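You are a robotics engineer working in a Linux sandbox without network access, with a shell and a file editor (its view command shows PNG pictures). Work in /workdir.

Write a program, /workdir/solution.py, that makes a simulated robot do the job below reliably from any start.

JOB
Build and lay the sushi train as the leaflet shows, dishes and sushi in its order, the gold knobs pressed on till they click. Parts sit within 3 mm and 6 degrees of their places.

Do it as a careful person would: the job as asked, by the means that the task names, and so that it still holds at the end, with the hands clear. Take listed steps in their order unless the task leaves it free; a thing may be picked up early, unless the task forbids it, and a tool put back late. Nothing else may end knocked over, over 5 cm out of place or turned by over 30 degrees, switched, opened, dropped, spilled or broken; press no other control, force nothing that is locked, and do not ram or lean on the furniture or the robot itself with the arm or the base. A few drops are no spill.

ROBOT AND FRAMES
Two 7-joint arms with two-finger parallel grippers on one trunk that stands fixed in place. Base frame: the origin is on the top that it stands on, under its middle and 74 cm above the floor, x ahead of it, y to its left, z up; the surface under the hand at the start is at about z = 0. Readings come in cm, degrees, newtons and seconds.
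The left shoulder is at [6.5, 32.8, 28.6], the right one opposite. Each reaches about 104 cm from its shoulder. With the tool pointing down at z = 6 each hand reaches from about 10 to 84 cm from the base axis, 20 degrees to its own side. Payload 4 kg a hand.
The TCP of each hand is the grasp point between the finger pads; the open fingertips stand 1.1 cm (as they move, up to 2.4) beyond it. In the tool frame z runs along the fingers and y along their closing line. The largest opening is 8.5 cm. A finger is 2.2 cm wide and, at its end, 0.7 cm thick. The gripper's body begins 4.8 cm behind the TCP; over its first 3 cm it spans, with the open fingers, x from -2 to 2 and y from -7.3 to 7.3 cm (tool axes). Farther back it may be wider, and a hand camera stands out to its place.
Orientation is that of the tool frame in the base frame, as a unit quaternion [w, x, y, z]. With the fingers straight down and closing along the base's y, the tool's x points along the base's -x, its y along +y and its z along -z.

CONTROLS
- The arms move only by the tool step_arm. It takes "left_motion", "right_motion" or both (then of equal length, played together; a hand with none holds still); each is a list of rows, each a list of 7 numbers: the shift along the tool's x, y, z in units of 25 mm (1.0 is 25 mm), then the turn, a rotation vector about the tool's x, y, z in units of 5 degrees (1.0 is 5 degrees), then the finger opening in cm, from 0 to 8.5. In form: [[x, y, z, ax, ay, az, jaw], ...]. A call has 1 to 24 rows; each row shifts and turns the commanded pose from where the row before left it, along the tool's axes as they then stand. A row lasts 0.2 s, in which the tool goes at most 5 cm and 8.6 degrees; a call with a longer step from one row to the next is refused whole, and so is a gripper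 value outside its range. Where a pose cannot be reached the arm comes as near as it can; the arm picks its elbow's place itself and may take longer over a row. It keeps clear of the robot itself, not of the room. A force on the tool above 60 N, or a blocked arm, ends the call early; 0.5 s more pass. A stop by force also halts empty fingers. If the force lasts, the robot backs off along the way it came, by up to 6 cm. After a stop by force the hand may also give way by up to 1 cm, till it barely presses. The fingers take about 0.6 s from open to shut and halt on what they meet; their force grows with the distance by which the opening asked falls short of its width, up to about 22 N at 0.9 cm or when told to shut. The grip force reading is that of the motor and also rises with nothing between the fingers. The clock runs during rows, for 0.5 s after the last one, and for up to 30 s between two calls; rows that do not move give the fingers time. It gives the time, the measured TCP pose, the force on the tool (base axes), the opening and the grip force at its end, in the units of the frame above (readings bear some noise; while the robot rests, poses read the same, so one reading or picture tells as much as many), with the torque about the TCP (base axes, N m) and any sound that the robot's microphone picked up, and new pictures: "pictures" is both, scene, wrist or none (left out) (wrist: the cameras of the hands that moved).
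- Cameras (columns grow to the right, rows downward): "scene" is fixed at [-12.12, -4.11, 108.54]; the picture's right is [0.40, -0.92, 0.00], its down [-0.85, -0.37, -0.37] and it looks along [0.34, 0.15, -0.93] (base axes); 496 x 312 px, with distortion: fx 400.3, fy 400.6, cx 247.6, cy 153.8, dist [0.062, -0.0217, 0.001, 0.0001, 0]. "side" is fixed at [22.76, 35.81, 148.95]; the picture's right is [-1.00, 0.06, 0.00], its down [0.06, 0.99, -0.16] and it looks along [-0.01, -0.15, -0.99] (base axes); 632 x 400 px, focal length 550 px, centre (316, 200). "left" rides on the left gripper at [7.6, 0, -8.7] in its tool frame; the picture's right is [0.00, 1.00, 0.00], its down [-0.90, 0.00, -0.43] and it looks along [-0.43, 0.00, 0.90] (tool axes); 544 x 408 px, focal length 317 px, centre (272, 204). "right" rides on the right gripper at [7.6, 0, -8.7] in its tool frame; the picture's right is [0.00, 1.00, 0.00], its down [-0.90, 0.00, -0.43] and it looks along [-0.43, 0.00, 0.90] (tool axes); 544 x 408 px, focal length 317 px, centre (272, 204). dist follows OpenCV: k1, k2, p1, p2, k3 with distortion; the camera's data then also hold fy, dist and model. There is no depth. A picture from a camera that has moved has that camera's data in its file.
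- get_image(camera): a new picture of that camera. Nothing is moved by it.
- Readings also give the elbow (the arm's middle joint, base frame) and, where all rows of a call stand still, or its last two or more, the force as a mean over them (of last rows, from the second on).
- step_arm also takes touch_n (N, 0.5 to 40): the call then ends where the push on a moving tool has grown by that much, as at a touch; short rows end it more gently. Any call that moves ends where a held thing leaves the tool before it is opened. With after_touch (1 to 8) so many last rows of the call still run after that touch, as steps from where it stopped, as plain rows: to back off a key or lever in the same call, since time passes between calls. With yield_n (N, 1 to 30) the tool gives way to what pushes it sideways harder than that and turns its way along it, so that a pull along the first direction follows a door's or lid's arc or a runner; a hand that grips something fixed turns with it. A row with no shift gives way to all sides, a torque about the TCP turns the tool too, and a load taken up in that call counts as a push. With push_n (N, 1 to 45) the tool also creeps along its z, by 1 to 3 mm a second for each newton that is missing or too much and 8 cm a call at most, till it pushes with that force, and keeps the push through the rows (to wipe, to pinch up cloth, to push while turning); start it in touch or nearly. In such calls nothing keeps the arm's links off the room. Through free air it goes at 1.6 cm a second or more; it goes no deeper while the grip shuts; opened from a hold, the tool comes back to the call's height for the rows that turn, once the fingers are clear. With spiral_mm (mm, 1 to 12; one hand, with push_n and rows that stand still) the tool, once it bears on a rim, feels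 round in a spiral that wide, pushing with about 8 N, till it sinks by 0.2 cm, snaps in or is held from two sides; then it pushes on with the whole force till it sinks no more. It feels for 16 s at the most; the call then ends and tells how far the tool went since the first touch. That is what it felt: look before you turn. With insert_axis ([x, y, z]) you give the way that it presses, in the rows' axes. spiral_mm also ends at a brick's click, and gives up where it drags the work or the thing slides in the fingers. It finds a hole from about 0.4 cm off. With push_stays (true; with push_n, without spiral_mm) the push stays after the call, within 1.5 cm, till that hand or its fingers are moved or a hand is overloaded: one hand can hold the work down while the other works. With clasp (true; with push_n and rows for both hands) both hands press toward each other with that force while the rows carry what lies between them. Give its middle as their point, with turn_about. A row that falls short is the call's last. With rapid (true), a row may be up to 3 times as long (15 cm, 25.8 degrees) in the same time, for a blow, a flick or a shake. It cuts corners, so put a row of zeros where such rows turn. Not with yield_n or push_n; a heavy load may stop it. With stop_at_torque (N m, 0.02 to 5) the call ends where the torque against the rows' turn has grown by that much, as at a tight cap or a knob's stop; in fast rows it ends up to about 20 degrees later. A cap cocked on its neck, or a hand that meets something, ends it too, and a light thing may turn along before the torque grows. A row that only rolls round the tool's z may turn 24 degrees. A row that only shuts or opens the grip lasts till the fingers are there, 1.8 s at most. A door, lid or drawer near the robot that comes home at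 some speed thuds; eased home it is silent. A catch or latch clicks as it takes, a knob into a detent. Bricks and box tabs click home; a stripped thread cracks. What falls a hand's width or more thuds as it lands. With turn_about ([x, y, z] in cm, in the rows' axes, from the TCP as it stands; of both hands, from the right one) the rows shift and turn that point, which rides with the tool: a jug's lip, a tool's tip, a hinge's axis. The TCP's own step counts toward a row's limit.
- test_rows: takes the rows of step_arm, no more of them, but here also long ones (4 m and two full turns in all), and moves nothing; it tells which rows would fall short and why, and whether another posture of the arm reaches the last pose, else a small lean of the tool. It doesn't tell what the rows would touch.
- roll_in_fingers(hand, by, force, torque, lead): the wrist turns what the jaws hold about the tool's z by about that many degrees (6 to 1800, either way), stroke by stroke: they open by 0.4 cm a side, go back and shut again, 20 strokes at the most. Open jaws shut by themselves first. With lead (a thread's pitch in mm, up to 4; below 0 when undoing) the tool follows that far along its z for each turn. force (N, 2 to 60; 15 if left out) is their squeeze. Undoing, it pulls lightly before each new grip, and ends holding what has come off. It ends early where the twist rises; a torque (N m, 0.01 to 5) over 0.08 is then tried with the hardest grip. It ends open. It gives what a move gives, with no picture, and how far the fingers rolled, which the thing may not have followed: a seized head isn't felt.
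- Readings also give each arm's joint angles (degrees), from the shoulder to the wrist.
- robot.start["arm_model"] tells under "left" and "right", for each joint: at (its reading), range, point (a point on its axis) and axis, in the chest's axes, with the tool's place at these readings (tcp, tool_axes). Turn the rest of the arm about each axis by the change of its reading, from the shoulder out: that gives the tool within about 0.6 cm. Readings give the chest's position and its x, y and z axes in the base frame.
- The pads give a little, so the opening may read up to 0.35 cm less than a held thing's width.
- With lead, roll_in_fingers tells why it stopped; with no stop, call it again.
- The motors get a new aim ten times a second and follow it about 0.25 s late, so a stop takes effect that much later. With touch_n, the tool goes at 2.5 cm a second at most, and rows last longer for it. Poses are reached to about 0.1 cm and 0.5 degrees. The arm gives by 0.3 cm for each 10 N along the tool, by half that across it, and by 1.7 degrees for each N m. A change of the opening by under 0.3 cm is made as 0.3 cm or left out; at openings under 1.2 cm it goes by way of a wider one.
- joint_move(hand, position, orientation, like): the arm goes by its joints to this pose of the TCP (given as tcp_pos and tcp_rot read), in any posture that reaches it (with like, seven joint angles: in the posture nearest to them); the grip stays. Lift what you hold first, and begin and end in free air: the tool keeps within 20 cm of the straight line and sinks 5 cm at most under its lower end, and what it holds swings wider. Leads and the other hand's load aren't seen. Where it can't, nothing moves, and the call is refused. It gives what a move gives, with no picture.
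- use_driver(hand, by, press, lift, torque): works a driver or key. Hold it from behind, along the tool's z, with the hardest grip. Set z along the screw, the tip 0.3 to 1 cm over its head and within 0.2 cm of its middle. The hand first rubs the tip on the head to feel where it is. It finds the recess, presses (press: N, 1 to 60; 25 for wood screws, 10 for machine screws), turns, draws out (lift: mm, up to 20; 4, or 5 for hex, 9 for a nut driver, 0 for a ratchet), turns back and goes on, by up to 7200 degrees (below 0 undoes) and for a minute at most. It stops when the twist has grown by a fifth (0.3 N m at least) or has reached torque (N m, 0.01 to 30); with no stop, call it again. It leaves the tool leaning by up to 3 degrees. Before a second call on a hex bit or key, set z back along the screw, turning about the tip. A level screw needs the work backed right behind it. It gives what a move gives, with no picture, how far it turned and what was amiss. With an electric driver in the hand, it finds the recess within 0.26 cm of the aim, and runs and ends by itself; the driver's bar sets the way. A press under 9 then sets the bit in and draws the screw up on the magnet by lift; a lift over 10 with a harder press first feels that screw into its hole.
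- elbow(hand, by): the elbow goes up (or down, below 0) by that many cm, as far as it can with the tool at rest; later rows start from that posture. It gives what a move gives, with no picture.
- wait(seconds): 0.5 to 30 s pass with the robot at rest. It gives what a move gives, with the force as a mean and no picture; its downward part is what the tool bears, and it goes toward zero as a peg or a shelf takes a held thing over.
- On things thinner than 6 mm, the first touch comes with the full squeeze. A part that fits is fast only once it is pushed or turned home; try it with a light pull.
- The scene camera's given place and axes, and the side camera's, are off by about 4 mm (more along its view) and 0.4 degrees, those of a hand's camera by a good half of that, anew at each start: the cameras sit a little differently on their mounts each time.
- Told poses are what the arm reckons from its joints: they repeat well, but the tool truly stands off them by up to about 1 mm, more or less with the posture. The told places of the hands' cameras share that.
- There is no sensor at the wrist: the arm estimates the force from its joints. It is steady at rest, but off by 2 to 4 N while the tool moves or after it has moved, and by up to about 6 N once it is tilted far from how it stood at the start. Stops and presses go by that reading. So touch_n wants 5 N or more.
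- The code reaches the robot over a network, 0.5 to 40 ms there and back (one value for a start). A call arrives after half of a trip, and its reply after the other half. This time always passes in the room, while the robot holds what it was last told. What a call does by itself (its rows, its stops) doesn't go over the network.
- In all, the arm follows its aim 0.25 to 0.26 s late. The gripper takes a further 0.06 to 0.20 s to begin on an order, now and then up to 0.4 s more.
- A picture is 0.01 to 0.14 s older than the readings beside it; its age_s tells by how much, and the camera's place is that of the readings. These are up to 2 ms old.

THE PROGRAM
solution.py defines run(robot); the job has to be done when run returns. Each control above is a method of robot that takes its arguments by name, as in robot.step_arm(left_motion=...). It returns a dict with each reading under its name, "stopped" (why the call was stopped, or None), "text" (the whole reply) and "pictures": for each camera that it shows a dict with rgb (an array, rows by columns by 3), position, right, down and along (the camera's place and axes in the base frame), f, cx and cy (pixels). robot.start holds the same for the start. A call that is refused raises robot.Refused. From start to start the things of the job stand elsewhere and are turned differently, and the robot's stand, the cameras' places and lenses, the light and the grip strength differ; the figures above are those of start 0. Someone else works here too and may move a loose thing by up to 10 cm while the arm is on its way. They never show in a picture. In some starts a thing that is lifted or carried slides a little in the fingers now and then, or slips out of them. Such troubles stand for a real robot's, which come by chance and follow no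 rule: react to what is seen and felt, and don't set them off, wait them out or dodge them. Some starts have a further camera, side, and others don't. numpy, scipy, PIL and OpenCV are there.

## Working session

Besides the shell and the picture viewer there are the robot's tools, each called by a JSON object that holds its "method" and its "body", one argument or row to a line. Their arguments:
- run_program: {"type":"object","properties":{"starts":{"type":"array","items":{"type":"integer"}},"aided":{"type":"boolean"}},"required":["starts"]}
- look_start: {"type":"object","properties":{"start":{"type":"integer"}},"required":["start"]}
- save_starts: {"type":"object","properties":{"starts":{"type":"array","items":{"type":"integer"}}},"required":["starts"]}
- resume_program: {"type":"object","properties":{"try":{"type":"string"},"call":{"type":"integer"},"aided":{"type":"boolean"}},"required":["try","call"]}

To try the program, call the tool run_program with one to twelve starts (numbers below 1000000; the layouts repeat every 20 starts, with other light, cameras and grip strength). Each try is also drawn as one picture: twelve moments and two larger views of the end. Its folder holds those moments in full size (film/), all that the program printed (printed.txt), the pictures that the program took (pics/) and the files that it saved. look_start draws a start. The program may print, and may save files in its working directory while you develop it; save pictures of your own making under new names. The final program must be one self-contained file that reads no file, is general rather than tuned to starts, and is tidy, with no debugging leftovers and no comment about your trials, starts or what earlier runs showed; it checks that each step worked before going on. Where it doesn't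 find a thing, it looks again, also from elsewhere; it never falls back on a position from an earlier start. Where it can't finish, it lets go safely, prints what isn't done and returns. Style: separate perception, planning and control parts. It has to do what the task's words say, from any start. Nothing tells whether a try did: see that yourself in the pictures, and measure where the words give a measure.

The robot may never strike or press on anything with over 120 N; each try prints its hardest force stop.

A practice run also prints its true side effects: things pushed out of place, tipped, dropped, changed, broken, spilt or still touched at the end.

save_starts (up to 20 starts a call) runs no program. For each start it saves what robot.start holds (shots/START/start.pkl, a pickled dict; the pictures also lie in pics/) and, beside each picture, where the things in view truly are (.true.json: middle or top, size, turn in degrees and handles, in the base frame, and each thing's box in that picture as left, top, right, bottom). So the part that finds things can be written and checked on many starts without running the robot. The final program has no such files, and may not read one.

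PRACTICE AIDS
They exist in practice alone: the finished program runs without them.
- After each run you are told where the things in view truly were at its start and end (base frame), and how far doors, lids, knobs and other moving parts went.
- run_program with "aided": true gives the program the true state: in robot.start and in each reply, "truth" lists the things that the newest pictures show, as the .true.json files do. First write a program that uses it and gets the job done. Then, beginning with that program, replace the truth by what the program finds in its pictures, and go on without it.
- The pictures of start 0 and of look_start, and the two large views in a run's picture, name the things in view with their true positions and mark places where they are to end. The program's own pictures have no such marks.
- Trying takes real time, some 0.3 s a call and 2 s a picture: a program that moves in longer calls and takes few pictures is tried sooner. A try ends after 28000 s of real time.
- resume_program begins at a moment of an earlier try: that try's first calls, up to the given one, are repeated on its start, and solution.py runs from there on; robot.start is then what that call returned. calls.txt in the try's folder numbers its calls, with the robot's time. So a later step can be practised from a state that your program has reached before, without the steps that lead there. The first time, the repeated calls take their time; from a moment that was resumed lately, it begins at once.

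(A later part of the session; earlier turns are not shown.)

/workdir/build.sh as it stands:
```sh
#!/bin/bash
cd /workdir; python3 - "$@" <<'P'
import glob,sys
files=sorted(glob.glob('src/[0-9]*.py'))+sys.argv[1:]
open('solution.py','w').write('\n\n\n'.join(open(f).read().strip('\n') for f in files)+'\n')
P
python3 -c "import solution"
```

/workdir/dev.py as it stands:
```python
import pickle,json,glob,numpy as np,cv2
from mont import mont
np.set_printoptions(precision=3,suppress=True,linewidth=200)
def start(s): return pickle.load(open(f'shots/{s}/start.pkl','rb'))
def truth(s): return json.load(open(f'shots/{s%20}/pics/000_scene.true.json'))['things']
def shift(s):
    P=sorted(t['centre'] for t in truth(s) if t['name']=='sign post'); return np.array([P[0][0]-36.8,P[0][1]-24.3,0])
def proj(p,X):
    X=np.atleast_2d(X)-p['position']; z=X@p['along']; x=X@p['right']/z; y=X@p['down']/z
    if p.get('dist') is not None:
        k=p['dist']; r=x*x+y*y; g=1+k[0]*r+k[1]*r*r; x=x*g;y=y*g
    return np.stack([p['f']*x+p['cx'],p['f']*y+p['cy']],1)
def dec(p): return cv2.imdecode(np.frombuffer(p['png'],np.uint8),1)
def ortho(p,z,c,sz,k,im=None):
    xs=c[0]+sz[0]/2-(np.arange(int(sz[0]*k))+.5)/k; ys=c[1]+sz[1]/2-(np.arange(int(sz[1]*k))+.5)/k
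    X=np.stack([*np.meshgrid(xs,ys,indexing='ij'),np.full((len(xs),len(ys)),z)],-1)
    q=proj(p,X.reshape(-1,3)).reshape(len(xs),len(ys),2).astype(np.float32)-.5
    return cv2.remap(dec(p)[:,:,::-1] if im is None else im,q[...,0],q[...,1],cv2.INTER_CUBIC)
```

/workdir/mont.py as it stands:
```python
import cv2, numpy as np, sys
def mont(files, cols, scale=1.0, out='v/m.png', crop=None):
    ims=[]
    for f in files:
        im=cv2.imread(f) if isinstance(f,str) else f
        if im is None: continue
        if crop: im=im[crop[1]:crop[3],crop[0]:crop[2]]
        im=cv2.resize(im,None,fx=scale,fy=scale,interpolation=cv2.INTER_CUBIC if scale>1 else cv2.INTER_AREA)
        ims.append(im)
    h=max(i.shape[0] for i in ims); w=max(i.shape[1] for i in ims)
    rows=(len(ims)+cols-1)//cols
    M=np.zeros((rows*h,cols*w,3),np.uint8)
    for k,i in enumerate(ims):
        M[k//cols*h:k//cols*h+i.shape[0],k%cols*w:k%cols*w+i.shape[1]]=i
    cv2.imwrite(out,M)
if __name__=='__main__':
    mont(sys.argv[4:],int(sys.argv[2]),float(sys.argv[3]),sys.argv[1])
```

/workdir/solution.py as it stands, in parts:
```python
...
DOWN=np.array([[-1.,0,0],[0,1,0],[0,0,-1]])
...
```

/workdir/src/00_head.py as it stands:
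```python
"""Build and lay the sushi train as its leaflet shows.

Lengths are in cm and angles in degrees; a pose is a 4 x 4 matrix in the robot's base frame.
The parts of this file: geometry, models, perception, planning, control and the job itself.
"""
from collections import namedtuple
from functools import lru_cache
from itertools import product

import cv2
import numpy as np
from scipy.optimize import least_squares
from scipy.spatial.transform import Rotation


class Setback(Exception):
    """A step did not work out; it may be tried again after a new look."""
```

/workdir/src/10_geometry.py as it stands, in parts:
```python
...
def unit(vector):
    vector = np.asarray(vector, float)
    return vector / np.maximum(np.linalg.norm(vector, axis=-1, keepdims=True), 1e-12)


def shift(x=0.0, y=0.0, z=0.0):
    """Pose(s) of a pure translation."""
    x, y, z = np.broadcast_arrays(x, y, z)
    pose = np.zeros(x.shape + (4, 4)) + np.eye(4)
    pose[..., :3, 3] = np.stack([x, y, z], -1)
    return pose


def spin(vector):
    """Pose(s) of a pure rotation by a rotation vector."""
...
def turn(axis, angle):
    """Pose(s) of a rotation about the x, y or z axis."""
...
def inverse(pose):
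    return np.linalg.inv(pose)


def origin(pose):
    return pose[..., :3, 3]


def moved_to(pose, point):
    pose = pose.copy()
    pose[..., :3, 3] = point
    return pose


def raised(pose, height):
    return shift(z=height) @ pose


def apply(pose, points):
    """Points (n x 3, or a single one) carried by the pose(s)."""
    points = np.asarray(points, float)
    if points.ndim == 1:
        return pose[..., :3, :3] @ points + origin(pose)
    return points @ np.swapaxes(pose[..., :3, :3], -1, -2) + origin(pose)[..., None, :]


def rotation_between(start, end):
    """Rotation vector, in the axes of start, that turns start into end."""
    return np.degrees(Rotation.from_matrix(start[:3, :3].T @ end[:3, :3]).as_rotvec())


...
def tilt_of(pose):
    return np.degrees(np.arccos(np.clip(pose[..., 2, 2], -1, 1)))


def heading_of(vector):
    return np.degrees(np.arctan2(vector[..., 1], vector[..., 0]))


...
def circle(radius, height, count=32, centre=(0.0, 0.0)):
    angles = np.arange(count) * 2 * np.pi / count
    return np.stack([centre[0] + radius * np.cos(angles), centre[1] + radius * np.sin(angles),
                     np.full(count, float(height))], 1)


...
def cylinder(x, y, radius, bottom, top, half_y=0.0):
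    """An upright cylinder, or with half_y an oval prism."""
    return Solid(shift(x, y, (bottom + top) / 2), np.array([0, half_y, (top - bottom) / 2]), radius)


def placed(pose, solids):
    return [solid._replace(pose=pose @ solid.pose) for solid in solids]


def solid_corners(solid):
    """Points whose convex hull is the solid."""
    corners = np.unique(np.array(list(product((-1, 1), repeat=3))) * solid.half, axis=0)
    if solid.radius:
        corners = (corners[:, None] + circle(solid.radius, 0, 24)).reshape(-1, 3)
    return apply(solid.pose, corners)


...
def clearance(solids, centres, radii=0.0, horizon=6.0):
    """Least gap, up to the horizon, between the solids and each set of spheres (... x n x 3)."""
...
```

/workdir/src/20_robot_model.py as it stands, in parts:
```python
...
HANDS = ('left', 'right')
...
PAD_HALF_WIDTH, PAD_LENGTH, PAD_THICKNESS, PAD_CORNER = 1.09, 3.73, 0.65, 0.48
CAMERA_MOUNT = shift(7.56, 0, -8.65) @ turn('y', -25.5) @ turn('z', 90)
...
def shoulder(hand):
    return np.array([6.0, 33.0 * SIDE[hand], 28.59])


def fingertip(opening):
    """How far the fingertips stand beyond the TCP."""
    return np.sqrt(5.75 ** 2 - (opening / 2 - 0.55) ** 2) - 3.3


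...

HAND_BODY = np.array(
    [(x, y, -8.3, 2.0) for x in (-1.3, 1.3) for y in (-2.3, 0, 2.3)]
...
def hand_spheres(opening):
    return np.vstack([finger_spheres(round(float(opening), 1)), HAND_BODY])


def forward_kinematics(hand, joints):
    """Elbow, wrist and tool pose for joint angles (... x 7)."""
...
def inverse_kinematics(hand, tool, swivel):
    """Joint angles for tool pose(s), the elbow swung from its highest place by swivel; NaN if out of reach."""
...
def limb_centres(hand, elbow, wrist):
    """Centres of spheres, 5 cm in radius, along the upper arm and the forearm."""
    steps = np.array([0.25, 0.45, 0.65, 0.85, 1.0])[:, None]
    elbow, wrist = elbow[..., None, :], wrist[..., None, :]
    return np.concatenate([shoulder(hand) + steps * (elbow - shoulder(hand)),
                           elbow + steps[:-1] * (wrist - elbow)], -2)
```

View /workdir/v/m.png

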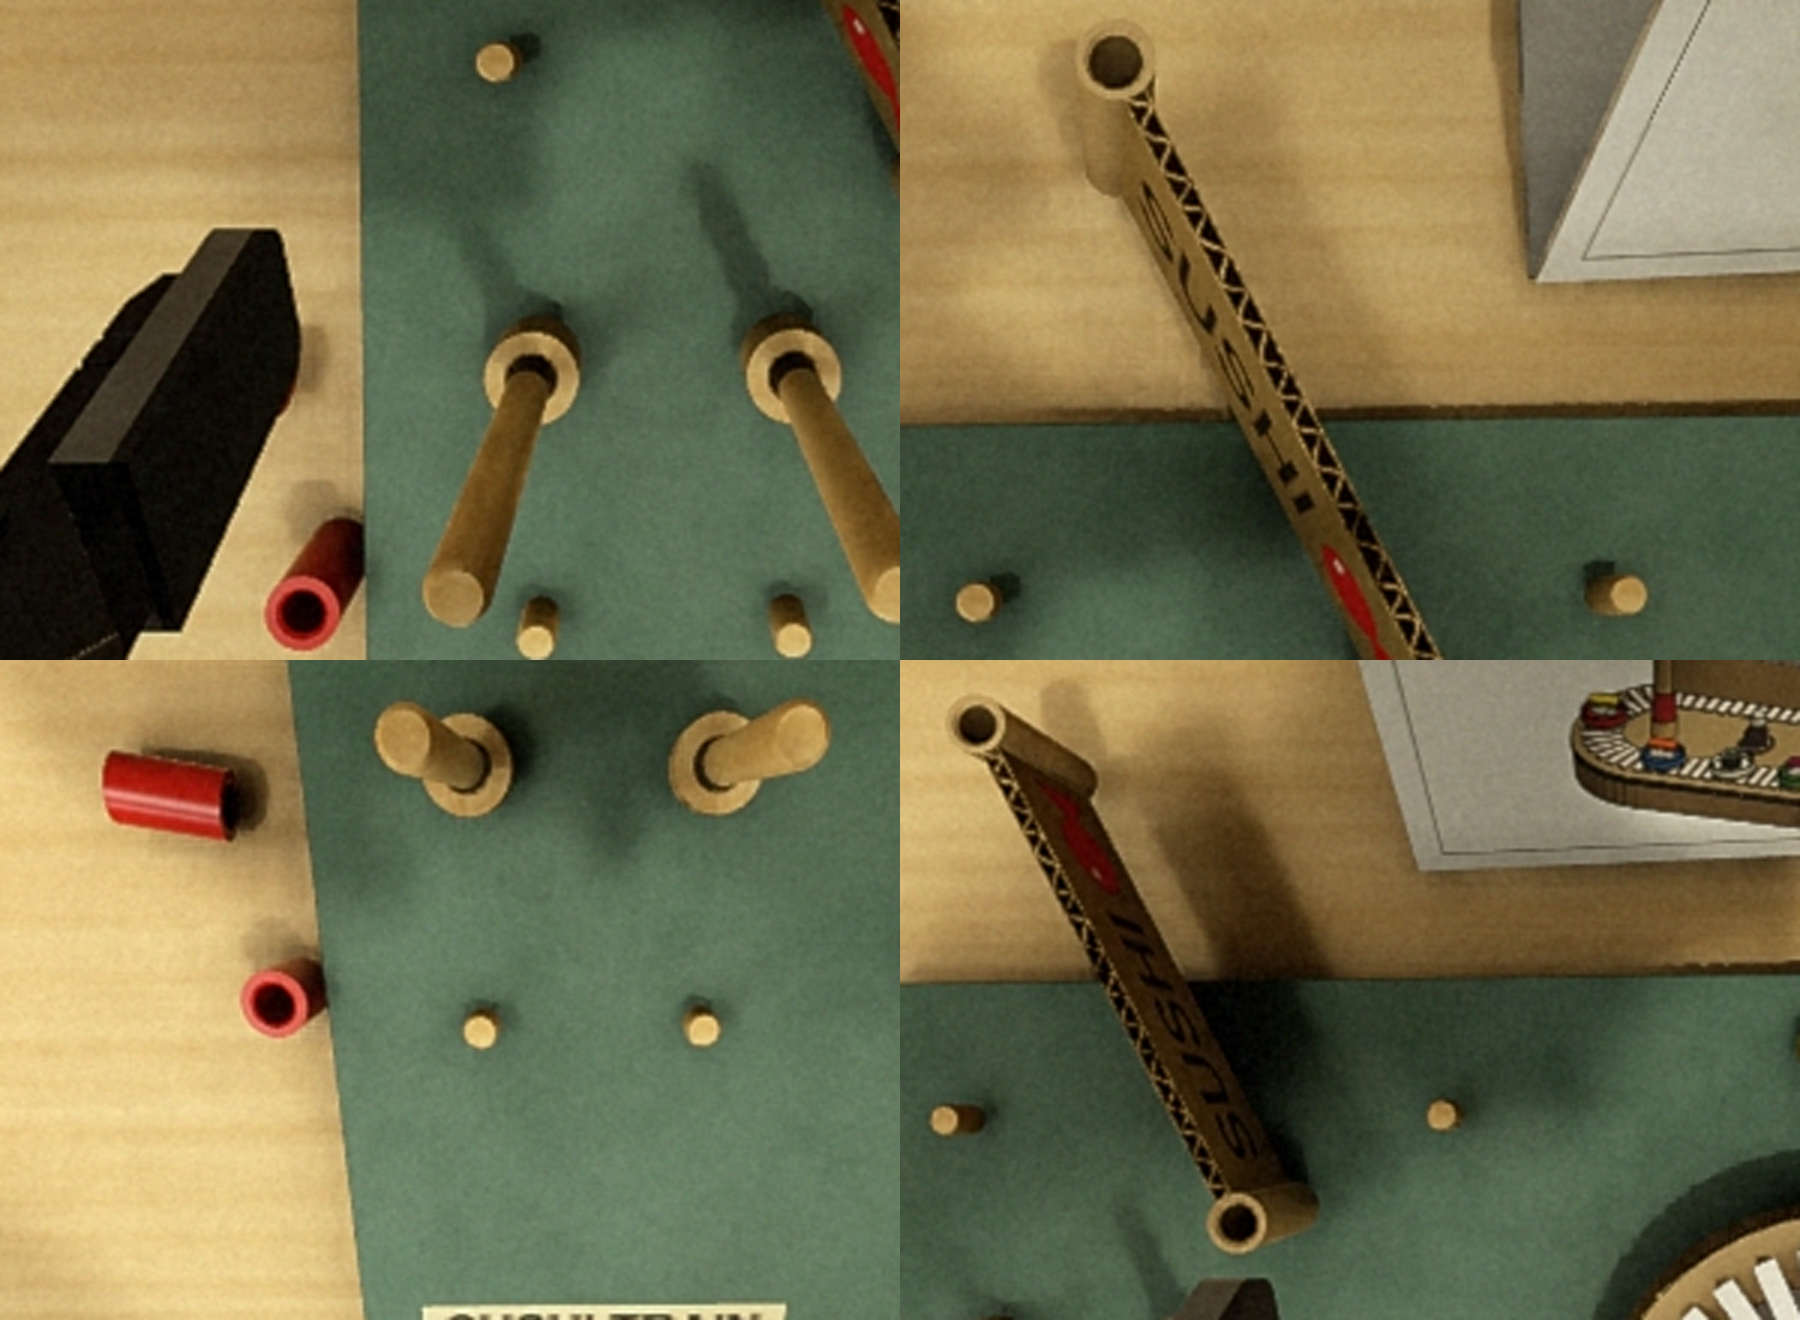

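```bash
cd /workdir && cat > src/30_site_model.py <<'EOF'
# ======================================================================================
# Models: the work place (in the frame of the green board) and the belt base (in its own)
# ======================================================================================

BOARD_HALF, BOARD_TOP = np.array([15.0, 39.0]), 1.7
BASE_RADIUS, BASE_HALF_LENGTH = 7.4, 7.5
DECK_TOP, BELT_TOP, SEAT_TOP, SOCKET_TOP = 5.5, 6.15, 6.4, 7.42
BELT_RADIUS, POST_Y = 5.2, 7.75
HOLDERS = ((3.0, 28.3), (3.0, 34.5))
PEGS = ((-3.6, 28.3), (-3.6, 34.5), (10.5, 19.8), (10.5, 35.3))
SEATS = ((0.0, 12.7), (-5.2, 6.0), (-5.2, 0.0), (-5.2, -6.0), (0.0, -12.7))
LEAFLET_SIZE, LEAFLET_SLOPE = (29.7, 42.0), 60.0

TABLE = box(shift(0, 0, -5), 100, 150, 5)
BOARD = box(shift(0, 0, BOARD_TOP / 2), *BOARD_HALF, BOARD_TOP / 2)
WALLS = [box(shift(0, -79, 50), 100, 10, 100), box(shift(52, 0, 50), 10, 150, 100),
         box(shift(38.2, 0, 111.5), 30, 150, 50)]
BOARD_FITTINGS = ([cylinder(x, y, 1.05, BOARD_TOP, 3.6) for x, y in HOLDERS]
                  + [cylinder(x, y, 0.45, BOARD_TOP, 3.1) for x, y in PEGS]
                  + [box(shift(0, y, 2.7), 2.5, 0.55, 1) for y in (-15.5, 15.5)]
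                  + [box(shift(x, 0, 2.7), 0.55, 2.5, 1) for x in (-8, 8)])
BASE_SOLIDS = ([cylinder(0, 0, BASE_RADIUS, BOARD_TOP, DECK_TOP, BASE_HALF_LENGTH)]
               + [box(shift(x, 0, 5.85), 1.65, 11.5, 0.3) for x in (-BELT_RADIUS, BELT_RADIUS)]
               + [box(shift(0, y, 5.85), 4.5, 2.0, 0.3) for y in (-12.4, 12.4)]
               + [cylinder(0, y, 1.0, DECK_TOP, SOCKET_TOP) for y in (-POST_Y, POST_Y)]
               + [cylinder(x, y, 1.6, BELT_TOP, SEAT_TOP) for x, y in SEATS]
               + [cylinder(0, 0, 1.42, DECK_TOP, 5.9)])


def leaflet_solid(foot):
    """The leaflet and its stand, from the pose of the middle of its lower edge."""
    height, width = LEAFLET_SIZE
    return box(foot @ turn('y', -LEAFLET_SLOPE) @ shift(height / 2, 0, -5), height / 2, width / 2, 5)
EOF
cat > src/35_part_model.py <<'EOF'
# ======================================================================================
# Models: the parts. A part's frame lies at its middle, z up, x along its length.
# ======================================================================================

Skin = namedtuple('Skin', 'points normals areas colours')
Grip = namedtuple('Grip', 'point width azimuths depths pitches')
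Grip.__doc__ = """A point between the pads, how far behind the fingertips, and the ways to come at it."""
Kind = namedtuple('Kind', 'name height skin solids grips period flips')
Kind.__doc__ = """period: the turn about z that leaves it the same (0: any); flips: either end may be up."""

ALL_ROUND = tuple(range(0, 360, 15))
PITCHES = (0, -10, 10, -20, 20, -30, 30, -40, 40, -50, 50, -60, 60)


def upright_solid(radius, height):
    return [cylinder(0, 0, radius, -height / 2, height / 2)]


FLASK = Kind('flask', 3.6, None, upright_solid(1.0, 3.6),
             [Grip((0, 0, -0.3), 2.0, ALL_ROUND, (0.7,), PITCHES)], 0, False)
POST = Kind('post', 10.8, None, upright_solid(0.5, 10.8),
            [Grip((0, 0, 2.0), 1.0, ALL_ROUND, (1.6,), PITCHES)], 0, False)
SLEEVE = Kind('sleeve', 3.0, None, upright_solid(0.9, 3.0),
              [Grip((0, 0, 0.0), 1.8, ALL_ROUND, (0.7,), PITCHES)], 0, True)
SIGN = Kind('sign', 4.6, None,
            [box(shift(), 7.0, 0.35, 2.3)] + [cylinder(x, 0, 0.8, -2.3, 2.3) for x in (-POST_Y, POST_Y)],
            [Grip((0, 0, 0.7), 0.7, (0, 180), (1.4,), PITCHES)], 180, False)
KNOB = Kind('knob', 2.3, None, upright_solid(0.95, 2.3),
            [Grip((0, 0, 0.0), 1.9, ALL_ROUND, (0.7,), PITCHES)], 0, False)
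DISH = Kind('dish', 1.3, None, upright_solid(1.8, 1.3),
            [Grip((0, 0, 0.2), 3.6, ALL_ROUND, (0.4,), PITCHES)], 0, False)
ROLL = Kind('roll', 1.5, None, upright_solid(0.9, 1.5),
            [Grip((0, 0, 0.45), 1.8, ALL_ROUND, (0.35,), PITCHES)], 0, True)
NIGIRI = Kind('nigiri', 1.6, None, [box(shift(), 1.15, 0.65, 0.8)],
              [Grip((0, 0, 0.5), 1.3, (0, 180), (0.35,), PITCHES),
               Grip((0, 0, 0.5), 2.3, (90, 270), (0.35,), PITCHES)], 180, False)


class Part:
    """One part of the kit and what is known about it."""

    def __init__(self, name, kind, pose=None):
        self.name, self.kind, self.pose = name, kind, pose

    def solids(self):
        return [] if self.pose is None else placed(self.pose, self.kind.solids)


class Scene:
    """Where things are believed to be."""

    def __init__(self):
        self.board = self.base = self.leaflet = None
        self.parts = []

    def room(self):
        return placed(self.board, WALLS) + [leaflet_solid(self.leaflet)]

    def ground(self):
        return placed(self.board, [TABLE, BOARD])

    def fixtures(self):
        return placed(self.board, BOARD_FITTINGS) + placed(self.base, BASE_SOLIDS)

    def things(self, without=None):
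        return self.fixtures() + [s for part in self.parts if part is not without for s in part.solids()]
EOF
cat > src/60_planning.py <<'EOF'
# ======================================================================================
# Planning: postures, routes, viewpoints and grasps
# ======================================================================================

SWIVELS = np.array([0, -15, 15, -30, 30, -48, 48])
LIMB_RADIUS = 5.0

Stance = namedtuple('Stance', 'hand tool joints')
Grasp = namedtuple('Grasp', 'hand hold width opening tool hover')
Grasp.__doc__ = """hold: the part's pose in the tool frame; hover: the stance straight above the tool."""


def crowding(gap, least, ample):
    """A cost that is zero for an ample gap, rises to one and is infinite below the least."""
    return np.where(gap < least, np.inf, np.clip((ample - gap) / (ample - least), 0, 1) ** 2)


def rod(start, end, radius):
    """A cylinder that holds the capsule between two points."""
    axis = unit(end - start)
    across = unit(np.cross(axis, EX if abs(axis[0]) < 0.9 else EY))
    pose = shift(*(start + end) / 2)
    pose[:3, :3] = np.stack([across, np.cross(axis, across), axis], 1)
    return Solid(pose, np.array([0, 0, np.linalg.norm(end - start) / 2 + radius]), radius)


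def arm_solids(hand, joints):
    elbow, wrist, tool = forward_kinematics(hand, joints)
    return [rod(shoulder(hand), elbow, 5.5), rod(elbow, wrist, 5.5), rod(wrist, apply(tool, [0, 0, -12]), 5.0),
            box(tool @ shift(0, 0, -4), 2.2, 7.3, 6.5), box(tool @ shift(6, 0, -14), 4.6, 4.5, 6.5)]


def other(hand):
    return HANDS[1 - HANDS.index(hand)]


def load_spheres(kind, hold):
    """Spheres, in the tool frame, that cover a held part."""
    rows = []
    for solid in placed(hold, kind.solids):
        half = solid.half + [solid.radius, solid.radius, 0]
        size = max(half.min(), 0.7)
        grids = [np.linspace(-1, 1, 2 * int(h / size) - 1) * (h - size) if h >= 2 * size else [0] for h in half]
        radius = np.linalg.norm(np.where(half >= 2 * size, np.minimum(half, size), half))
        rows += [(*centre, radius) for centre in apply(solid.pose, list(product(*grids)))]
    return np.array(rows)


class Planner:
    """Finds collision-free ways for either arm in the scene as it is believed to be."""

    def __init__(self, scene, arms):
        self.scene, self.arms = scene, arms

    def surroundings(self, hand):
        return self.scene.room() + TRUNK[:3] + arm_solids(other(hand), self.arms.joints(other(hand)))

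    def limb_gap(self, hand, joints):
        elbow, wrist, _ = forward_kinematics(hand, joints)
        return clearance(self.surroundings(hand) + [TABLE], limb_centres(hand, elbow, wrist), LIMB_RADIUS)

    def postures(self, hand, tools):
        """Joint angles (n x k x 7) and a cost (n) for n straight moves through k tool poses each."""
        joints = inverse_kinematics(hand, tools[:, None], SWIVELS[:, None])
        valid = (np.ptp(joints, axis=2) < 45).all(-1)
        cost = np.full(valid.shape, np.inf)
        if valid.any():
            spare = np.minimum(joints[valid] - JOINT_LOW, JOINT_HIGH - joints[valid]).min((1, 2))
            cost[valid] = 2 * crowding(self.limb_gap(hand, joints[valid]).min(1), 1.0, 5) + crowding(spare, 0, 12)
        cost += (SWIVELS / 50) ** 2
        return joints[np.arange(len(tools)), cost.argmin(1)], cost.min(1)

    def hand_cost(self, hand, tools, opening, things, least=0.15, ample=1.0):
        """Cost of the hand's nearness to anything at each tool pose."""
        spheres = hand_spheres(opening)
        centres, radii = apply(tools, spheres[:, :3]), spheres[:, 3]
        body = np.where(spheres[:, 2] < -4, 0.35, 0.0)
        return (crowding(clearance(things, centres, radii + body, ample), least, ample)
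                + crowding(clearance(self.surroundings(hand), centres, radii + 3 * body, 2.0), 0.3, 2.0)
                + crowding(clearance(self.scene.ground(), centres, radii + body, 0.4), 0.08, 0.2))

    def effort(self, hand, joints):
        return np.abs(joints - self.arms.joints(hand)).max(-1) / 180

    def stance(self, hand, tool):
        joints, cost = self.postures(hand, tool[None, None])
        return Stance(hand, tool, joints[0, 0]) if np.isfinite(cost[0]) else None

    def swing_gap(self, hand, start, end, spheres, solids):
        """Least gap at each sample of a move that is straight in the joints."""
        steps = np.linspace(0, 1, 3 + int(np.abs(end - start)[:6].max() / 1.2 + abs(end - start)[6] / 6))
        joints = start + steps[:, None] * (end - start)
        centres = apply(forward_kinematics(hand, joints)[2], spheres[:, :3])
        return np.minimum(clearance(solids, centres, spheres[:, 3], 2.0), self.limb_gap(hand, joints))

    def route(self, goal, spheres, without=None):
        """Stances to swing through, so that the spheres on the tool and the arm stay clear."""
        hand = goal.hand
        start = Stance(hand, self.arms.tool(hand), self.arms.joints(hand))
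        solids = self.scene.things(without) + self.scene.ground() + self.surroundings(hand)
        ends = [self.swing_gap(hand, end.joints, end.joints, spheres, solids)[0] for end in (start, goal)]
        nodes = [start, goal]

        def clear(i, j):
            least = min([1.5] + [ends[k] - 0.15 for k in (i, j) if k < 2])
            gaps = self.swing_gap(hand, nodes[i].joints, nodes[j].joints, spheres, solids)
            return gaps.min() >= least and np.median(gaps) >= min(least + 0.7, 1.5)

        if clear(0, 1):
            return [goal]
        nodes += self.waypoints(start, goal)
        joints = np.array([node.joints for node in nodes])
        places = np.array([origin(node.tool) for node in nodes])
        lengths = (np.abs(joints[:, None] - joints).max(-1) + 25
                   + np.linalg.norm(places[:, None] - places, axis=-1))
        lengths[0, 1] = lengths[1, 0] = np.inf
        checked = set()
        for _ in range(150):
            path = shortest_path(lengths)
            if not path:
                break
            blocked = next((edge for edge in zip(path, path[1:]) if edge not in checked and not clear(*edge)), None)
            if blocked is None:
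                return [nodes[k] for k in path[1:]]
            checked.update(zip(path, path[1:path.index(blocked[1])]))
            lengths[blocked] = lengths[blocked[::-1]] = np.inf
        raise Setback(f'no clear route for the {hand} hand')

    def waypoints(self, start, goal):
        """Free stances above both ends of a move and between them."""
        hand, tools = goal.hand, []
        middle = (origin(start.tool) + origin(goal.tool)) / 2
        for end in (start.tool, goal.tool):
            level = turn('z', heading_of(end[:3, 1]) - 90) @ DOWN
            for height in (17, 21.5, 26, 30):
                if height > end[2, 3] + 1:
                    tools.append(moved_to(end, [*end[:2, 3], height]))
            tools += [raised(end, 4), raised(end, -5), raised(end, -11)]
            for x, y in (middle[:2], end[:2, 3] - [7, 0], (self.scene.board[0, 3] - 8, middle[1])):
                tools += [moved_to(level, [x, y, height]) for height in (20, 24, 28)]
        tools = np.array(tools)
        joints, cost = self.postures(hand, tools[:, None])
        cost += self.hand_cost(hand, tools, 4.0, self.scene.things(), 1.5, 2.0)
        return [Stance(hand, tool, q[0]) for tool, q, c in zip(tools, joints, cost) if np.isfinite(c)]

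    def viewpoint(self, target, reach, hands=HANDS, slants=(10, 25), apart=(), things=None):
        """A stance from which a hand's camera sees the target, from a direction unlike the given ones."""
        things = self.scene.things() if things is None else things
        ways = np.array([turn('z', heading) @ turn('y', 25.5 - slant) @ DOWN
                         for heading in range(0, 360, 20) for slant in slants])
        cameras = ways @ CAMERA_MOUNT
        sight = unit(cameras[:, :3, 2] - 0.05 * cameras[:, :3, 1])
        ways, sight = np.tile(ways, (3, 1, 1)), np.tile(sight, (3, 1))
        lengths = np.repeat([reach, reach * 1.2, reach * 1.45], len(cameras))
        tools = moved_to(ways, target - lengths[:, None] * sight - np.tile(origin(cameras), (3, 1)))
        rays = target - sight[:, None] * np.linspace(2.2, 15, 20)[:, None]
        common = 3 * (lengths / reach - 1) + 4 * np.clip(1.2 - clearance(things, rays, 0, 1.2), 0, 1.5)
        for direction in apart:
            common += 4 * np.clip(sight @ unit(direction) - 0.75, 0, 1) / 0.25
        options = []
        for hand in hands:
            joints, cost = self.postures(hand, tools[:, None])
            fit = np.isfinite(cost)
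            if fit.any():
                cost = (cost + common + self.effort(hand, joints[:, 0]))[fit] + self.hand_cost(
                    hand, tools[fit], self.arms.jaw[hand], self.scene.things(), 1.5, 3.0)
                cost += 0.03 * max(0, -SIDE[hand] * (target[1] - self.scene.board[1, 3]))
                options.append((cost.min(), Stance(hand, tools[fit][cost.argmin()], joints[fit][cost.argmin(), 0])))
        return cheapest(options, 'no place to look from')

    def rate(self, hand, tools, width, spare, rise, things, own):
        """Cost and hover joints of coming straight down to each tool pose with the jaws round a part."""
        cost = np.where(-tools[:, 2, 2] > 0.45, 0.0, np.inf)
        cost += np.where(np.abs(tools[:, 2, 1]) < 0.3, 8 * tools[:, 2, 1] ** 2, np.inf)
        joints = np.zeros((len(tools), 7))
        fit = np.isfinite(cost)
        if fit.any():
            found, cost_there = self.postures(hand, np.stack([raised(tools[fit], rise), tools[fit]], 1))
            joints[fit], cost[fit] = found[:, 0], cost[fit] + cost_there
        for height, opening, solids in ((0, width, things), (0, width + spare, things),
                                        (rise / 3, width + spare, things), (rise, width + spare, things + own)):
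            fit = np.isfinite(cost)
            if fit.any():
                cost[fit] += self.hand_cost(hand, raised(tools[fit], height), opening, solids)
        return cost + 2 * (1 + tools[:, 2, 2]), joints


def cheapest(options, complaint):
    options = [option for option in options if np.isfinite(option[0])]
    if not options:
        raise Setback(complaint)
    return min(options, key=lambda option: option[0])[1]


def shortest_path(lengths):
    """Nodes of the shortest way from node 0 to node 1, or None."""
    best, before = np.full(len(lengths), np.inf), {}
    best[0], waiting = 0, set(range(len(lengths)))
    while 1 in waiting:
        node = min(waiting, key=lambda k: best[k])
        if np.isinf(best[node]):
            return None
        waiting.remove(node)
        for k in np.flatnonzero(best[node] + lengths[node] < best):
            best[k], before[k] = best[node] + lengths[node, k], node
    path = [1]
    while path[0]:
        path.insert(0, int(before[path[0]]))
    return path


def tool_on_part(grip, azimuth, pitch, depth):
    """The tool's pose(s) in the part's frame."""
    return (shift(*grip.point) @ turn('z', azimuth) @ turn('y', pitch) @ DOWN
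            @ shift(z=depth - fingertip(grip.width)))
EOF
cat > src/70_control.py <<'EOF'
# ======================================================================================
# Control: moving the arms and the grippers
# ======================================================================================

class Arms:
    """Commands to the robot, and its latest readings."""

    def __init__(self, robot):
        self.robot, self.reply = robot, dict(robot.start)
        self.jaw = {hand: OPEN for hand in HANDS}

    def call(self, control, **arguments):
        try:
            self.reply.update(getattr(self.robot, control)(**arguments))
        except self.robot.Refused as refusal:
            raise Setback(f'{control} was refused: {refusal}')
        return self.reply['stopped']

    def tool(self, hand):
        w, x, y, z = self.reply[hand + '_tcp_rot']
        return shift(*self.reply[hand + '_tcp_pos']) @ spin(Rotation.from_quat([x, y, z, w]).as_rotvec(degrees=True))

    def joints(self, hand):
        return np.array(self.reply[hand + '_joint angles'], float)

    def width(self, hand):
        return self.reply[hand + '_grip_width']

    def force(self, hand):
        return np.array(self.reply[hand + '_contact_force'], float)

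    def play(self, hand, rows, **options):
        """Send rows of a shift and a turn in the tool's axes; tells why they were stopped, if they were."""
        rows = [[*map(float, np.r_[row[:3] / 2.5, row[3:] / 5]), float(self.jaw[hand])] for row in np.array(rows)]
        return self.call('step_arm', **{hand + '_motion': rows}, **options)

    def rows_to(self, hand, goal, step):
        start = self.tool(hand)
        way, twist = origin(goal) - origin(start), rotation_between(start, goal)
        count = int(np.clip(np.ceil(max(np.linalg.norm(way) / step, np.linalg.norm(twist) / 7)), 1, 23))
        return [np.r_[way @ (start @ spin(twist * k / count))[:3, :3], twist] / count for k in range(count)]

    def glide(self, hand, goal, step=2.5, **options):
        """Move the tool along a straight line."""
        return self.play(hand, self.rows_to(hand, goal, step) + [np.zeros(6)], **options)

    def pause(self, hand, rows=1, **options):
        return self.play(hand, np.zeros((rows, 6)), **options)

    def swing(self, stance):
        """Move by the joints into a stance."""
        x, y, z, w = Rotation.from_matrix(stance.tool[:3, :3]).as_quat().tolist()
        if self.call('joint_move', hand=stance.hand, position=origin(stance.tool).tolist(),
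                     orientation=[w, x, y, z], like=stance.joints.tolist()):
            raise Setback(f'the {stance.hand} arm was stopped: {self.reply["stopped"]}')

    def set_jaw(self, hand, opening, **options):
        self.jaw[hand] = float(np.clip(opening, 0, OPEN))
        self.pause(hand, 2, **options)
EOF
./build.sh && echo ok
```

```text
ok
```

```bash
cd /workdir && python3 - <<'EOF'
import re
s=open('src/60_planning.py').read()
s=s.replace('''        return cost + 2 * (1 + tools[:, 2, 2]), joints

''','''        return cost + 2 * (1 + tools[:, 2, 2]), joints

    def grasp(self, part, goals, goal_costs=0.0, hands=HANDS, effort=1.0):
        """The best grasp of a part with which it can be set down in one of the goal poses."""
        things, kind = self.scene.things(part), part.kind
        poses = [part.pose] + [part.pose @ turn('y', 180)] * (kind.flips and tilt_of(part.pose) > 45)
        best, chosen = np.inf, None
        for price, grip, holds in grip_styles(kind):
            for hand, pose in product(hands, poses):
                if price >= best:
                    return chosen
                tools = pose @ inverse(holds)
                picks = [self.rate(hand, tools, grip.width, spare, HOVER, things, part.solids()) for spare in SPARES]
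                costs = np.array([cost + effort * self.effort(hand, joints) + 0.7 * k
                                  for k, (cost, joints) in enumerate(picks)])
                for k in np.argsort(costs.min(0))[:4 if kind.period else 1]:
                    spare = costs[:, k].argmin()
                    cost = price + costs[spare, k]
                    if cost < best:
                        cost += (self.rate(hand, goals @ inverse(holds[k]), grip.width, RELEASE, 3, things, [])[0]
                                 + goal_costs).min()
                    if cost < best:
                        hover = Stance(hand, raised(tools[k], HOVER), picks[spare][1][k])
                        best, chosen = cost, Grasp(hand, inverse(tools[k]) @ pose, grip.width,
                                                   grip.width + SPARES[spare], tools[k], hover)
        if chosen is None:
            raise Setback(f'no way to grasp the {part.name}')
        return chosen

    def delivery(self, part, grasp, goals, rise, goal_costs=0.0):
        """The goal pose that suits a held part best, and the stance that holds the part above it."""
        tools = goals @ inverse(grasp.hold)
        cost, joints = self.rate(grasp.hand, tools, grasp.width, RELEASE, rise, self.scene.things(part), [])
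        cost = cost + goal_costs + self.effort(grasp.hand, joints)
        return cheapest([(c, (goal, Stance(grasp.hand, raised(tool, rise), q)))
                         for c, goal, tool, q in zip(cost, goals, tools, joints)],
                        f'no way to set the {part.name} down')

''')
s=s.replace('''def tool_on_part(grip, azimuth, pitch, depth):
    """The tool's pose(s) in the part's frame."""
    return (shift(*grip.point) @ turn('z', azimuth) @ turn('y', pitch) @ DOWN
            @ shift(z=depth - fingertip(grip.width)))
''','''def grip_styles(kind):
    """The ways to hold a part, best first: a price, the grip and the part's poses in the tool frame."""
    styles = []
    for grip in kind.grips:
        for pitch, offset, (rank, depth) in product(grip.pitches, (0, -0.5, 0.5), enumerate(grip.depths)):
            tools = (shift(*grip.point) @ turn('z', np.array(grip.azimuths)) @ turn('y', pitch) @ DOWN
                     @ shift(offset, 0, depth - fingertip(grip.width)))
            styles.append((abs(pitch) / 25 + 2.4 * abs(offset) + 0.8 * rank, grip, inverse(tools)))
    return sorted(styles, key=lambda style: style[0])
''')
s=s.replace("LIMB_RADIUS = 5.0\n","LIMB_RADIUS = 5.0\nHOVER, SPARES, RELEASE = 5.0, (1.6, 0.8), 0.7\n")
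open('src/60_planning.py','w').write(s)
EOF
cat > src/40_views.py <<'EOF'
# ======================================================================================
# Perception: pictures, and outlines fitted to their edges
# ======================================================================================

Outline = namedtuple('Outline', 'points tangents normals mixes')
Outline.__doc__ = """Points on edges; along each normal the mix of log red, green and blue falls."""

BRIGHTER, BLUER = np.array([1, 1, 1]) / 3, np.array([0, 0, 1.0])


def sample(image, pixels):
    """Values of an image at pixel coordinates (... x 2)."""
    flat = (pixels.reshape(-1, 2) - 0.5).astype(np.float32)
    grid = np.resize(flat, (len(flat) // 1024 + 1, 1024, 2))
    values = cv2.remap(image, grid, None, cv2.INTER_LINEAR, borderMode=cv2.BORDER_CONSTANT)
    return values.reshape(-1, *image.shape[2:])[:len(flat)].reshape(pixels.shape[:-1] + image.shape[2:])


class View:
    """A picture from a hand's camera, with the tool's pose and opening at that moment."""

    def __init__(self, picture, hand, position, opening, mount):
        axes = np.stack([picture['right'], picture['down'], picture['along']], 1)
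        told = spin(Rotation.from_matrix(axes).as_rotvec(degrees=True))
        self.hand, self.opening = hand, opening
        self.tool = moved_to(told @ inverse(CAMERA_MOUNT), position)
        self.camera = self.tool @ mount
        self.focal, self.centre = picture['f'], np.array([picture['cx'], picture['cy']])
        self.image = cv2.GaussianBlur(picture['rgb'].astype(np.float32) / 255, (0, 0), 0.7)
        self.size = np.array(self.image.shape[1::-1])

    def project(self, points):
        local = (points - origin(self.camera)) @ self.camera[:3, :3]
        return self.centre + self.focal * local[..., :2] / np.maximum(local[..., 2:], 0.5)

    def rays(self, pixels):
        slopes = (pixels - self.centre) / self.focal
        return np.concatenate([slopes, np.ones_like(slopes[..., :1])], -1) @ self.camera[:3, :3].T

    def on_level(self, pixels, height):
        """The points at a height that the pixels show."""
        rays = self.rays(pixels)
        return origin(self.camera) + rays * ((height - self.camera[2, 3]) / np.minimum(rays[..., 2], -0.02))[..., None]

    def silhouettes(self, solids, margin=0):
        """A mask of the pixels that the solids cover."""
        mask = np.zeros(self.image.shape[:2], np.uint8)
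        for solid in solids:
            corners = solid_corners(solid)
            corners = corners[(corners - origin(self.camera)) @ self.camera[:3, 2] > 1]
            if len(corners) > 2:
                cv2.fillConvexPoly(mask, cv2.convexHull(np.int32(self.project(corners) * 8 - 4)), 1, cv2.LINE_8, 3)
        return cv2.dilate(mask, np.ones((2 * margin + 1,) * 2, np.uint8)) > 0

    def fingers(self, margin=2):
        return self.silhouettes(placed(self.tool, finger_solids(self.opening)), margin)


def joined(outlines):
    return Outline(*map(np.concatenate, zip(*outlines)))


def line_outline(start, end, count, normal, mix):
    points = np.linspace(start, end, count)
    return Outline(points, *(np.tile(row, (count, 1)) for row in (unit(points[-1] - points[0]), normal, mix)))


def ring_outline(radius, height, mix, centre=(0, 0), count=24):
    normals = circle(1, 0, count)
    return Outline(circle(radius, height, count, centre), np.cross(EZ, normals), normals, np.tile(mix, (count, 1)))


def find_edges(view, outline, pose, reach, hidden):
    """For each outline point in plain sight: its index, the pixel of its edge and the edge's normal."""
    points = apply(pose, outline.points)
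    pixels = view.project(points)
    along = unit(view.project(points + 0.01 * outline.tangents @ pose[:3, :3].T) - pixels)
    across = along[:, ::-1] * [1, -1]
    outward = view.project(points + 0.01 * outline.normals @ pose[:3, :3].T) - pixels
    across *= np.sign((outward * across).sum(1))[:, None]
    steps = np.arange(-reach - 0.5, reach + 0.6, 0.25)
    probes = pixels[:, None] + steps[:, None] * across[:, None]
    values = (sample(view.image, probes) * outline.mixes[:, None]).sum(-1)
    falls = (values[:, :-2] - values[:, 2:]) * 2
    peak = falls[:, 1:-1].argmax(1) + 1
    before, top, after = (falls[np.arange(len(peak)), peak + k] for k in (-1, 0, 1))
    offsets = steps[peak + 1] + 0.125 * np.clip((before - after) / (before - 2 * top + after - 1e-9), -1, 1)
    plain = sample((~hidden).astype(np.float32), probes).min(1) > 0.99
    index = np.flatnonzero(plain & (top > 0.008) & (top >= before) & (top >= after))
    return index, (pixels + offsets[:, None] * across)[index], across[index]


def nudge(change):
    return shift(*np.moveaxis(change[..., :3], -1, 0)) @ spin(change[..., 3:])


def fit_outline(sights, pose, spread, reaches):
    """The pose that lays outlines on the edges of views, and how many of their points then lie on an edge.

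    sights: triples of a view, an outline and a mask of hidden pixels; spread: how far the pose may be
    off in its own three shifts and three turns; reaches: how many pixels each round searches.
    """
    change, spread = np.zeros(6), np.maximum(spread, 1e-4)
    for reach in reaches:
        edges = [find_edges(view, outline, pose @ nudge(change), reach, hidden) for view, outline, hidden in sights]
        for _ in range(3):
            trials = pose @ nudge(change + np.eye(7, 6, -1) * 1e-3)
            misses = np.hstack([((view.project(apply(trials, outline.points[index])) - pixels) * across).sum(-1)
                                for (view, outline, _), (index, pixels, across) in zip(sights, edges)])
            slopes = (misses[1:] - misses[0]) * 1e3
            weighted = slopes / (1 + (misses[0] / (reach / 4)) ** 2) / 0.4 ** 2
            change -= np.linalg.solve(weighted @ slopes.T + np.diag(spread ** -2.0),
                                      weighted @ misses[0] + change / spread ** 2)
    return pose @ nudge(change), int((np.abs(misses[0]) < 0.7).sum())


def pad_outline(opening):
    """The edges of the dark pads as the hand's own camera sees them, in the tool frame."""
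    tip, inner, x = fingertip(opening) + 0.04, opening / 2 + 0.01, PAD_HALF_WIDTH
    slope = np.arctan2(CAMERA_MOUNT[0, 3] - x, tip - CAMERA_MOUNT[2, 3])
    nose = np.array([x, 0, tip]) + PAD_CORNER * np.array([np.cos(slope) - 1, 0, np.sin(slope) - 1])
    lines = []
    for s in (-1, 1):
        y, back = s * inner, s * (inner + PAD_THICKNESS)
        lines += [(nose + [0, y + 0.2 * s, 0], nose + [0, y + 0.5 * s, 0], 4, EZ),
                  ((-0.6, y, tip), (0.6, y, tip), 7, -s * EY),
                  ((-x, y, tip - 0.6), (-x, y, tip - 3.3), 12, -s * EY),
                  ((x, back, tip - 0.4), (x, back, tip - 0.8), 3, s * EY),
                  ((x, y + 0.22 * s, tip - PAD_LENGTH), (x, y + 0.5 * s, tip - PAD_LENGTH), 4, EZ)]
    return joined(line_outline(*line, -BRIGHTER) for line in lines)


def calibrate_camera(views):
    """The camera's pose on its hand, from how the pads appear in views made with the nominal mount."""
    sights, back = [], inverse(CAMERA_MOUNT)
    for view in views:
        points, tangents, normals, mixes = pad_outline(view.opening)
        view = copy(view)
        view.camera = np.eye(4)
        outline = Outline(apply(back, points), tangents @ back[:3, :3].T, normals @ back[:3, :3].T, mixes)
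        sights.append((view, outline, np.zeros(view.image.shape[:2], bool)))
    pose, count = fit_outline(sights, np.eye(4), [0.2, 0.2, 0.3, 0.2, 0.2, 0.2], (14, 10, 6, 4, 3, 2, 2))
    if count < 0.45 * sum(len(outline.points) for _, outline, _ in sights):
        raise Setback('the fingers are not seen where they should be')
    return CAMERA_MOUNT @ inverse(pose)


@lru_cache(maxsize=None)
def belt_outline():
    """The edges of the white slats and of the sockets, in the base's frame."""
    slats = [(np.array([s * BELT_RADIUS, k - 7.5, BELT_TOP]), s * EX) for s in (-1, 1) for k in range(16)]
    slats += [(np.array([0, np.sign(way[1]) * BASE_HALF_LENGTH, BELT_TOP]) + BELT_RADIUS * way, way)
              for way in circle(1, 0, 32) if abs(way[1]) > 0.1]
    lines = []
    for middle, way in slats:
        if np.linalg.norm(middle[:2] - SEATS, axis=1).min() > 2.1:
            side = np.cross(EZ, way)
            for s in (-1, 1):
                flank, end = middle + 0.31 * s * side, middle + 1.6 * s * way
                lines += [line_outline(flank - 0.4 * way, flank + 1.1 * way, 4, s * side, BRIGHTER),
                          line_outline(end - 0.12 * side, end + 0.12 * side, 2, s * way, BLUER)]
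    return joined(lines + [ring_outline(0.54, SOCKET_TOP, -BRIGHTER, (0, y)) for y in (-POST_Y, POST_Y)])
EOF
python3 - <<'EOF'
s=open('/workdir/src/00_head.py').read()
s=s.replace("from functools","from copy import copy\nfrom functools").replace("from scipy.optimize import least_squares\n","")
open('/workdir/src/00_head.py','w').write(s)
s=open('/workdir/src/20_robot_model.py').read()
s=s.replace('''HAND_BODY = np.array(''','''def finger_solids(opening):
    """Boxes round the pads and the links behind them, as far as the hand's camera sees those."""
    tip, inner = fingertip(opening), opening / 2
    return [box(shift(0, s * (inner + y), tip - z), *half) for s in (-1, 1) for y, z, half in (
        (0.35, 1.87, (1.1, 0.36, 1.87)), (0.9, 2.6, (0.75, 0.4, 1.5)), (2.0, 5.3, (1.9, 2.3, 1.6)))]


HAND_BODY = np.array(''')
open('/workdir/src/20_robot_model.py','w').write(s)
EOF
./build.sh && cat > t1.py <<'EOF'
from dev import *
import solution as S, time
def mkview(p,mount=S.CAMERA_MOUNT): return S.View(dict(p,rgb=dec(p)),p['hand'],p['tcp'],p['width'],mount)
if __name__=='__main__':
  o=[]
  for s in (0,3,13):
    L=pickle.load(open(f'runs/004_start{s}/log.pkl','rb'))
    M={}
    for h in S.HANDS:
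        t=time.time(); M[h]=S.calibrate_camera([mkview(p) for p in L if p['hand']==h]); 
        print(s,h,S.origin(M[h]),S.rotation_between(S.CAMERA_MOUNT,M[h]),time.time()-t)
        m=S.calibrate_camera([mkview(p) for p in L if p['hand']==h and p['tag']!='finger']); print('   open only',S.origin(m),S.rotation_between(S.CAMERA_MOUNT,m))
    c=np.array([33.8,-4,0])+shift(s)
    for i in (1,6,7):
        v=mkview(L[i],M[L[i]['hand']]); P,n=S.fit_outline([(v,S.belt_outline(),v.fingers())],S.shift(*c),[.3,.3,.1,.2,.2,1.5],(4,4,3,2,2))
        print('  base',v.hand,S.origin(P)-c,S.rotation_between(np.eye(4),P),n)
    if s==0:
      print(L[1]['along'].tolist())
      for p in L[-3:]:
        v=mkview(p,M[p['hand']]); im=dec(p)[:,:,::-1].copy(); im=(255*(im/255)**.6).astype(np.uint8); cs,_=cv2.findContours(v.fingers(0).astype(np.uint8),0,1); cv2.drawContours(im,cs,-1,(255,0,0),1); o.append(im)
  mont(o,3,1.1)
EOF
python3 t1.py
```

```text
0 left [ 7.488  0.312 -8.425] [ 0.531  0.035 -0.197] 0.07509708404541016
   open only [ 7.495  0.312 -8.416] [ 0.455  0.034 -0.204]
0 right [ 7.686 -0.063 -8.92 ] [-0.115  0.083 -0.077] 0.054828643798828125
   open only [ 7.683 -0.064 -8.926] [-0.094  0.082 -0.091]
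  base right [-0.043 -0.012  0.192] [ 0.26  -0.132 -0.633] 323
  base left [ 0.059 -0.141  0.086] [-0.382 -0.456 -0.704] 241
  base left [ 0.166 -0.004  0.109] [-0.155 -0.823 -0.514] 204
[0.0044, 0.0002, -1.0]
3 left [ 7.399 -0.002 -8.416] [0.369 0.076 0.269] 0.0780038833618164
   open only [ 7.409 -0.001 -8.412] [0.307 0.071 0.275]
3 right [ 7.71  -0.076 -8.464] [-0.024  0.169 -0.408] 0.05611467361450195
   open only [ 7.707 -0.085 -8.462] [-0.011  0.188 -0.446]
  base right [-0.215  0.068  0.212] [ 0.091  0.556 -0.321] 438
  base left [0.23  0.053 0.221] [-0.205 -0.597 -0.264] 312
  base left [0.302 0.12  0.153] [-0.348 -1.008 -0.176] 270
13 left [ 7.586 -0.039 -8.806] [ 0.351 -0.019  0.051] 0.07079792022705078
   open only [ 7.587 -0.028 -8.803] [ 0.314 -0.062  0.064]
13 right [ 7.259  0.073 -8.442] [-0.186  0.181 -0.228] 0.054708003997802734
   open only [ 7.269  0.086 -8.437] [-0.263  0.134 -0.213]
  base right [-0.054  0.004  0.106] [ 0.235  0.009 -0.414] 304
  base left [ 0.195 -0.015  0.158] [-0.225 -0.66  -0.553] 259
  base left [0.297 0.048 0.101] [-0.225 -0.856 -0.374] 256
```

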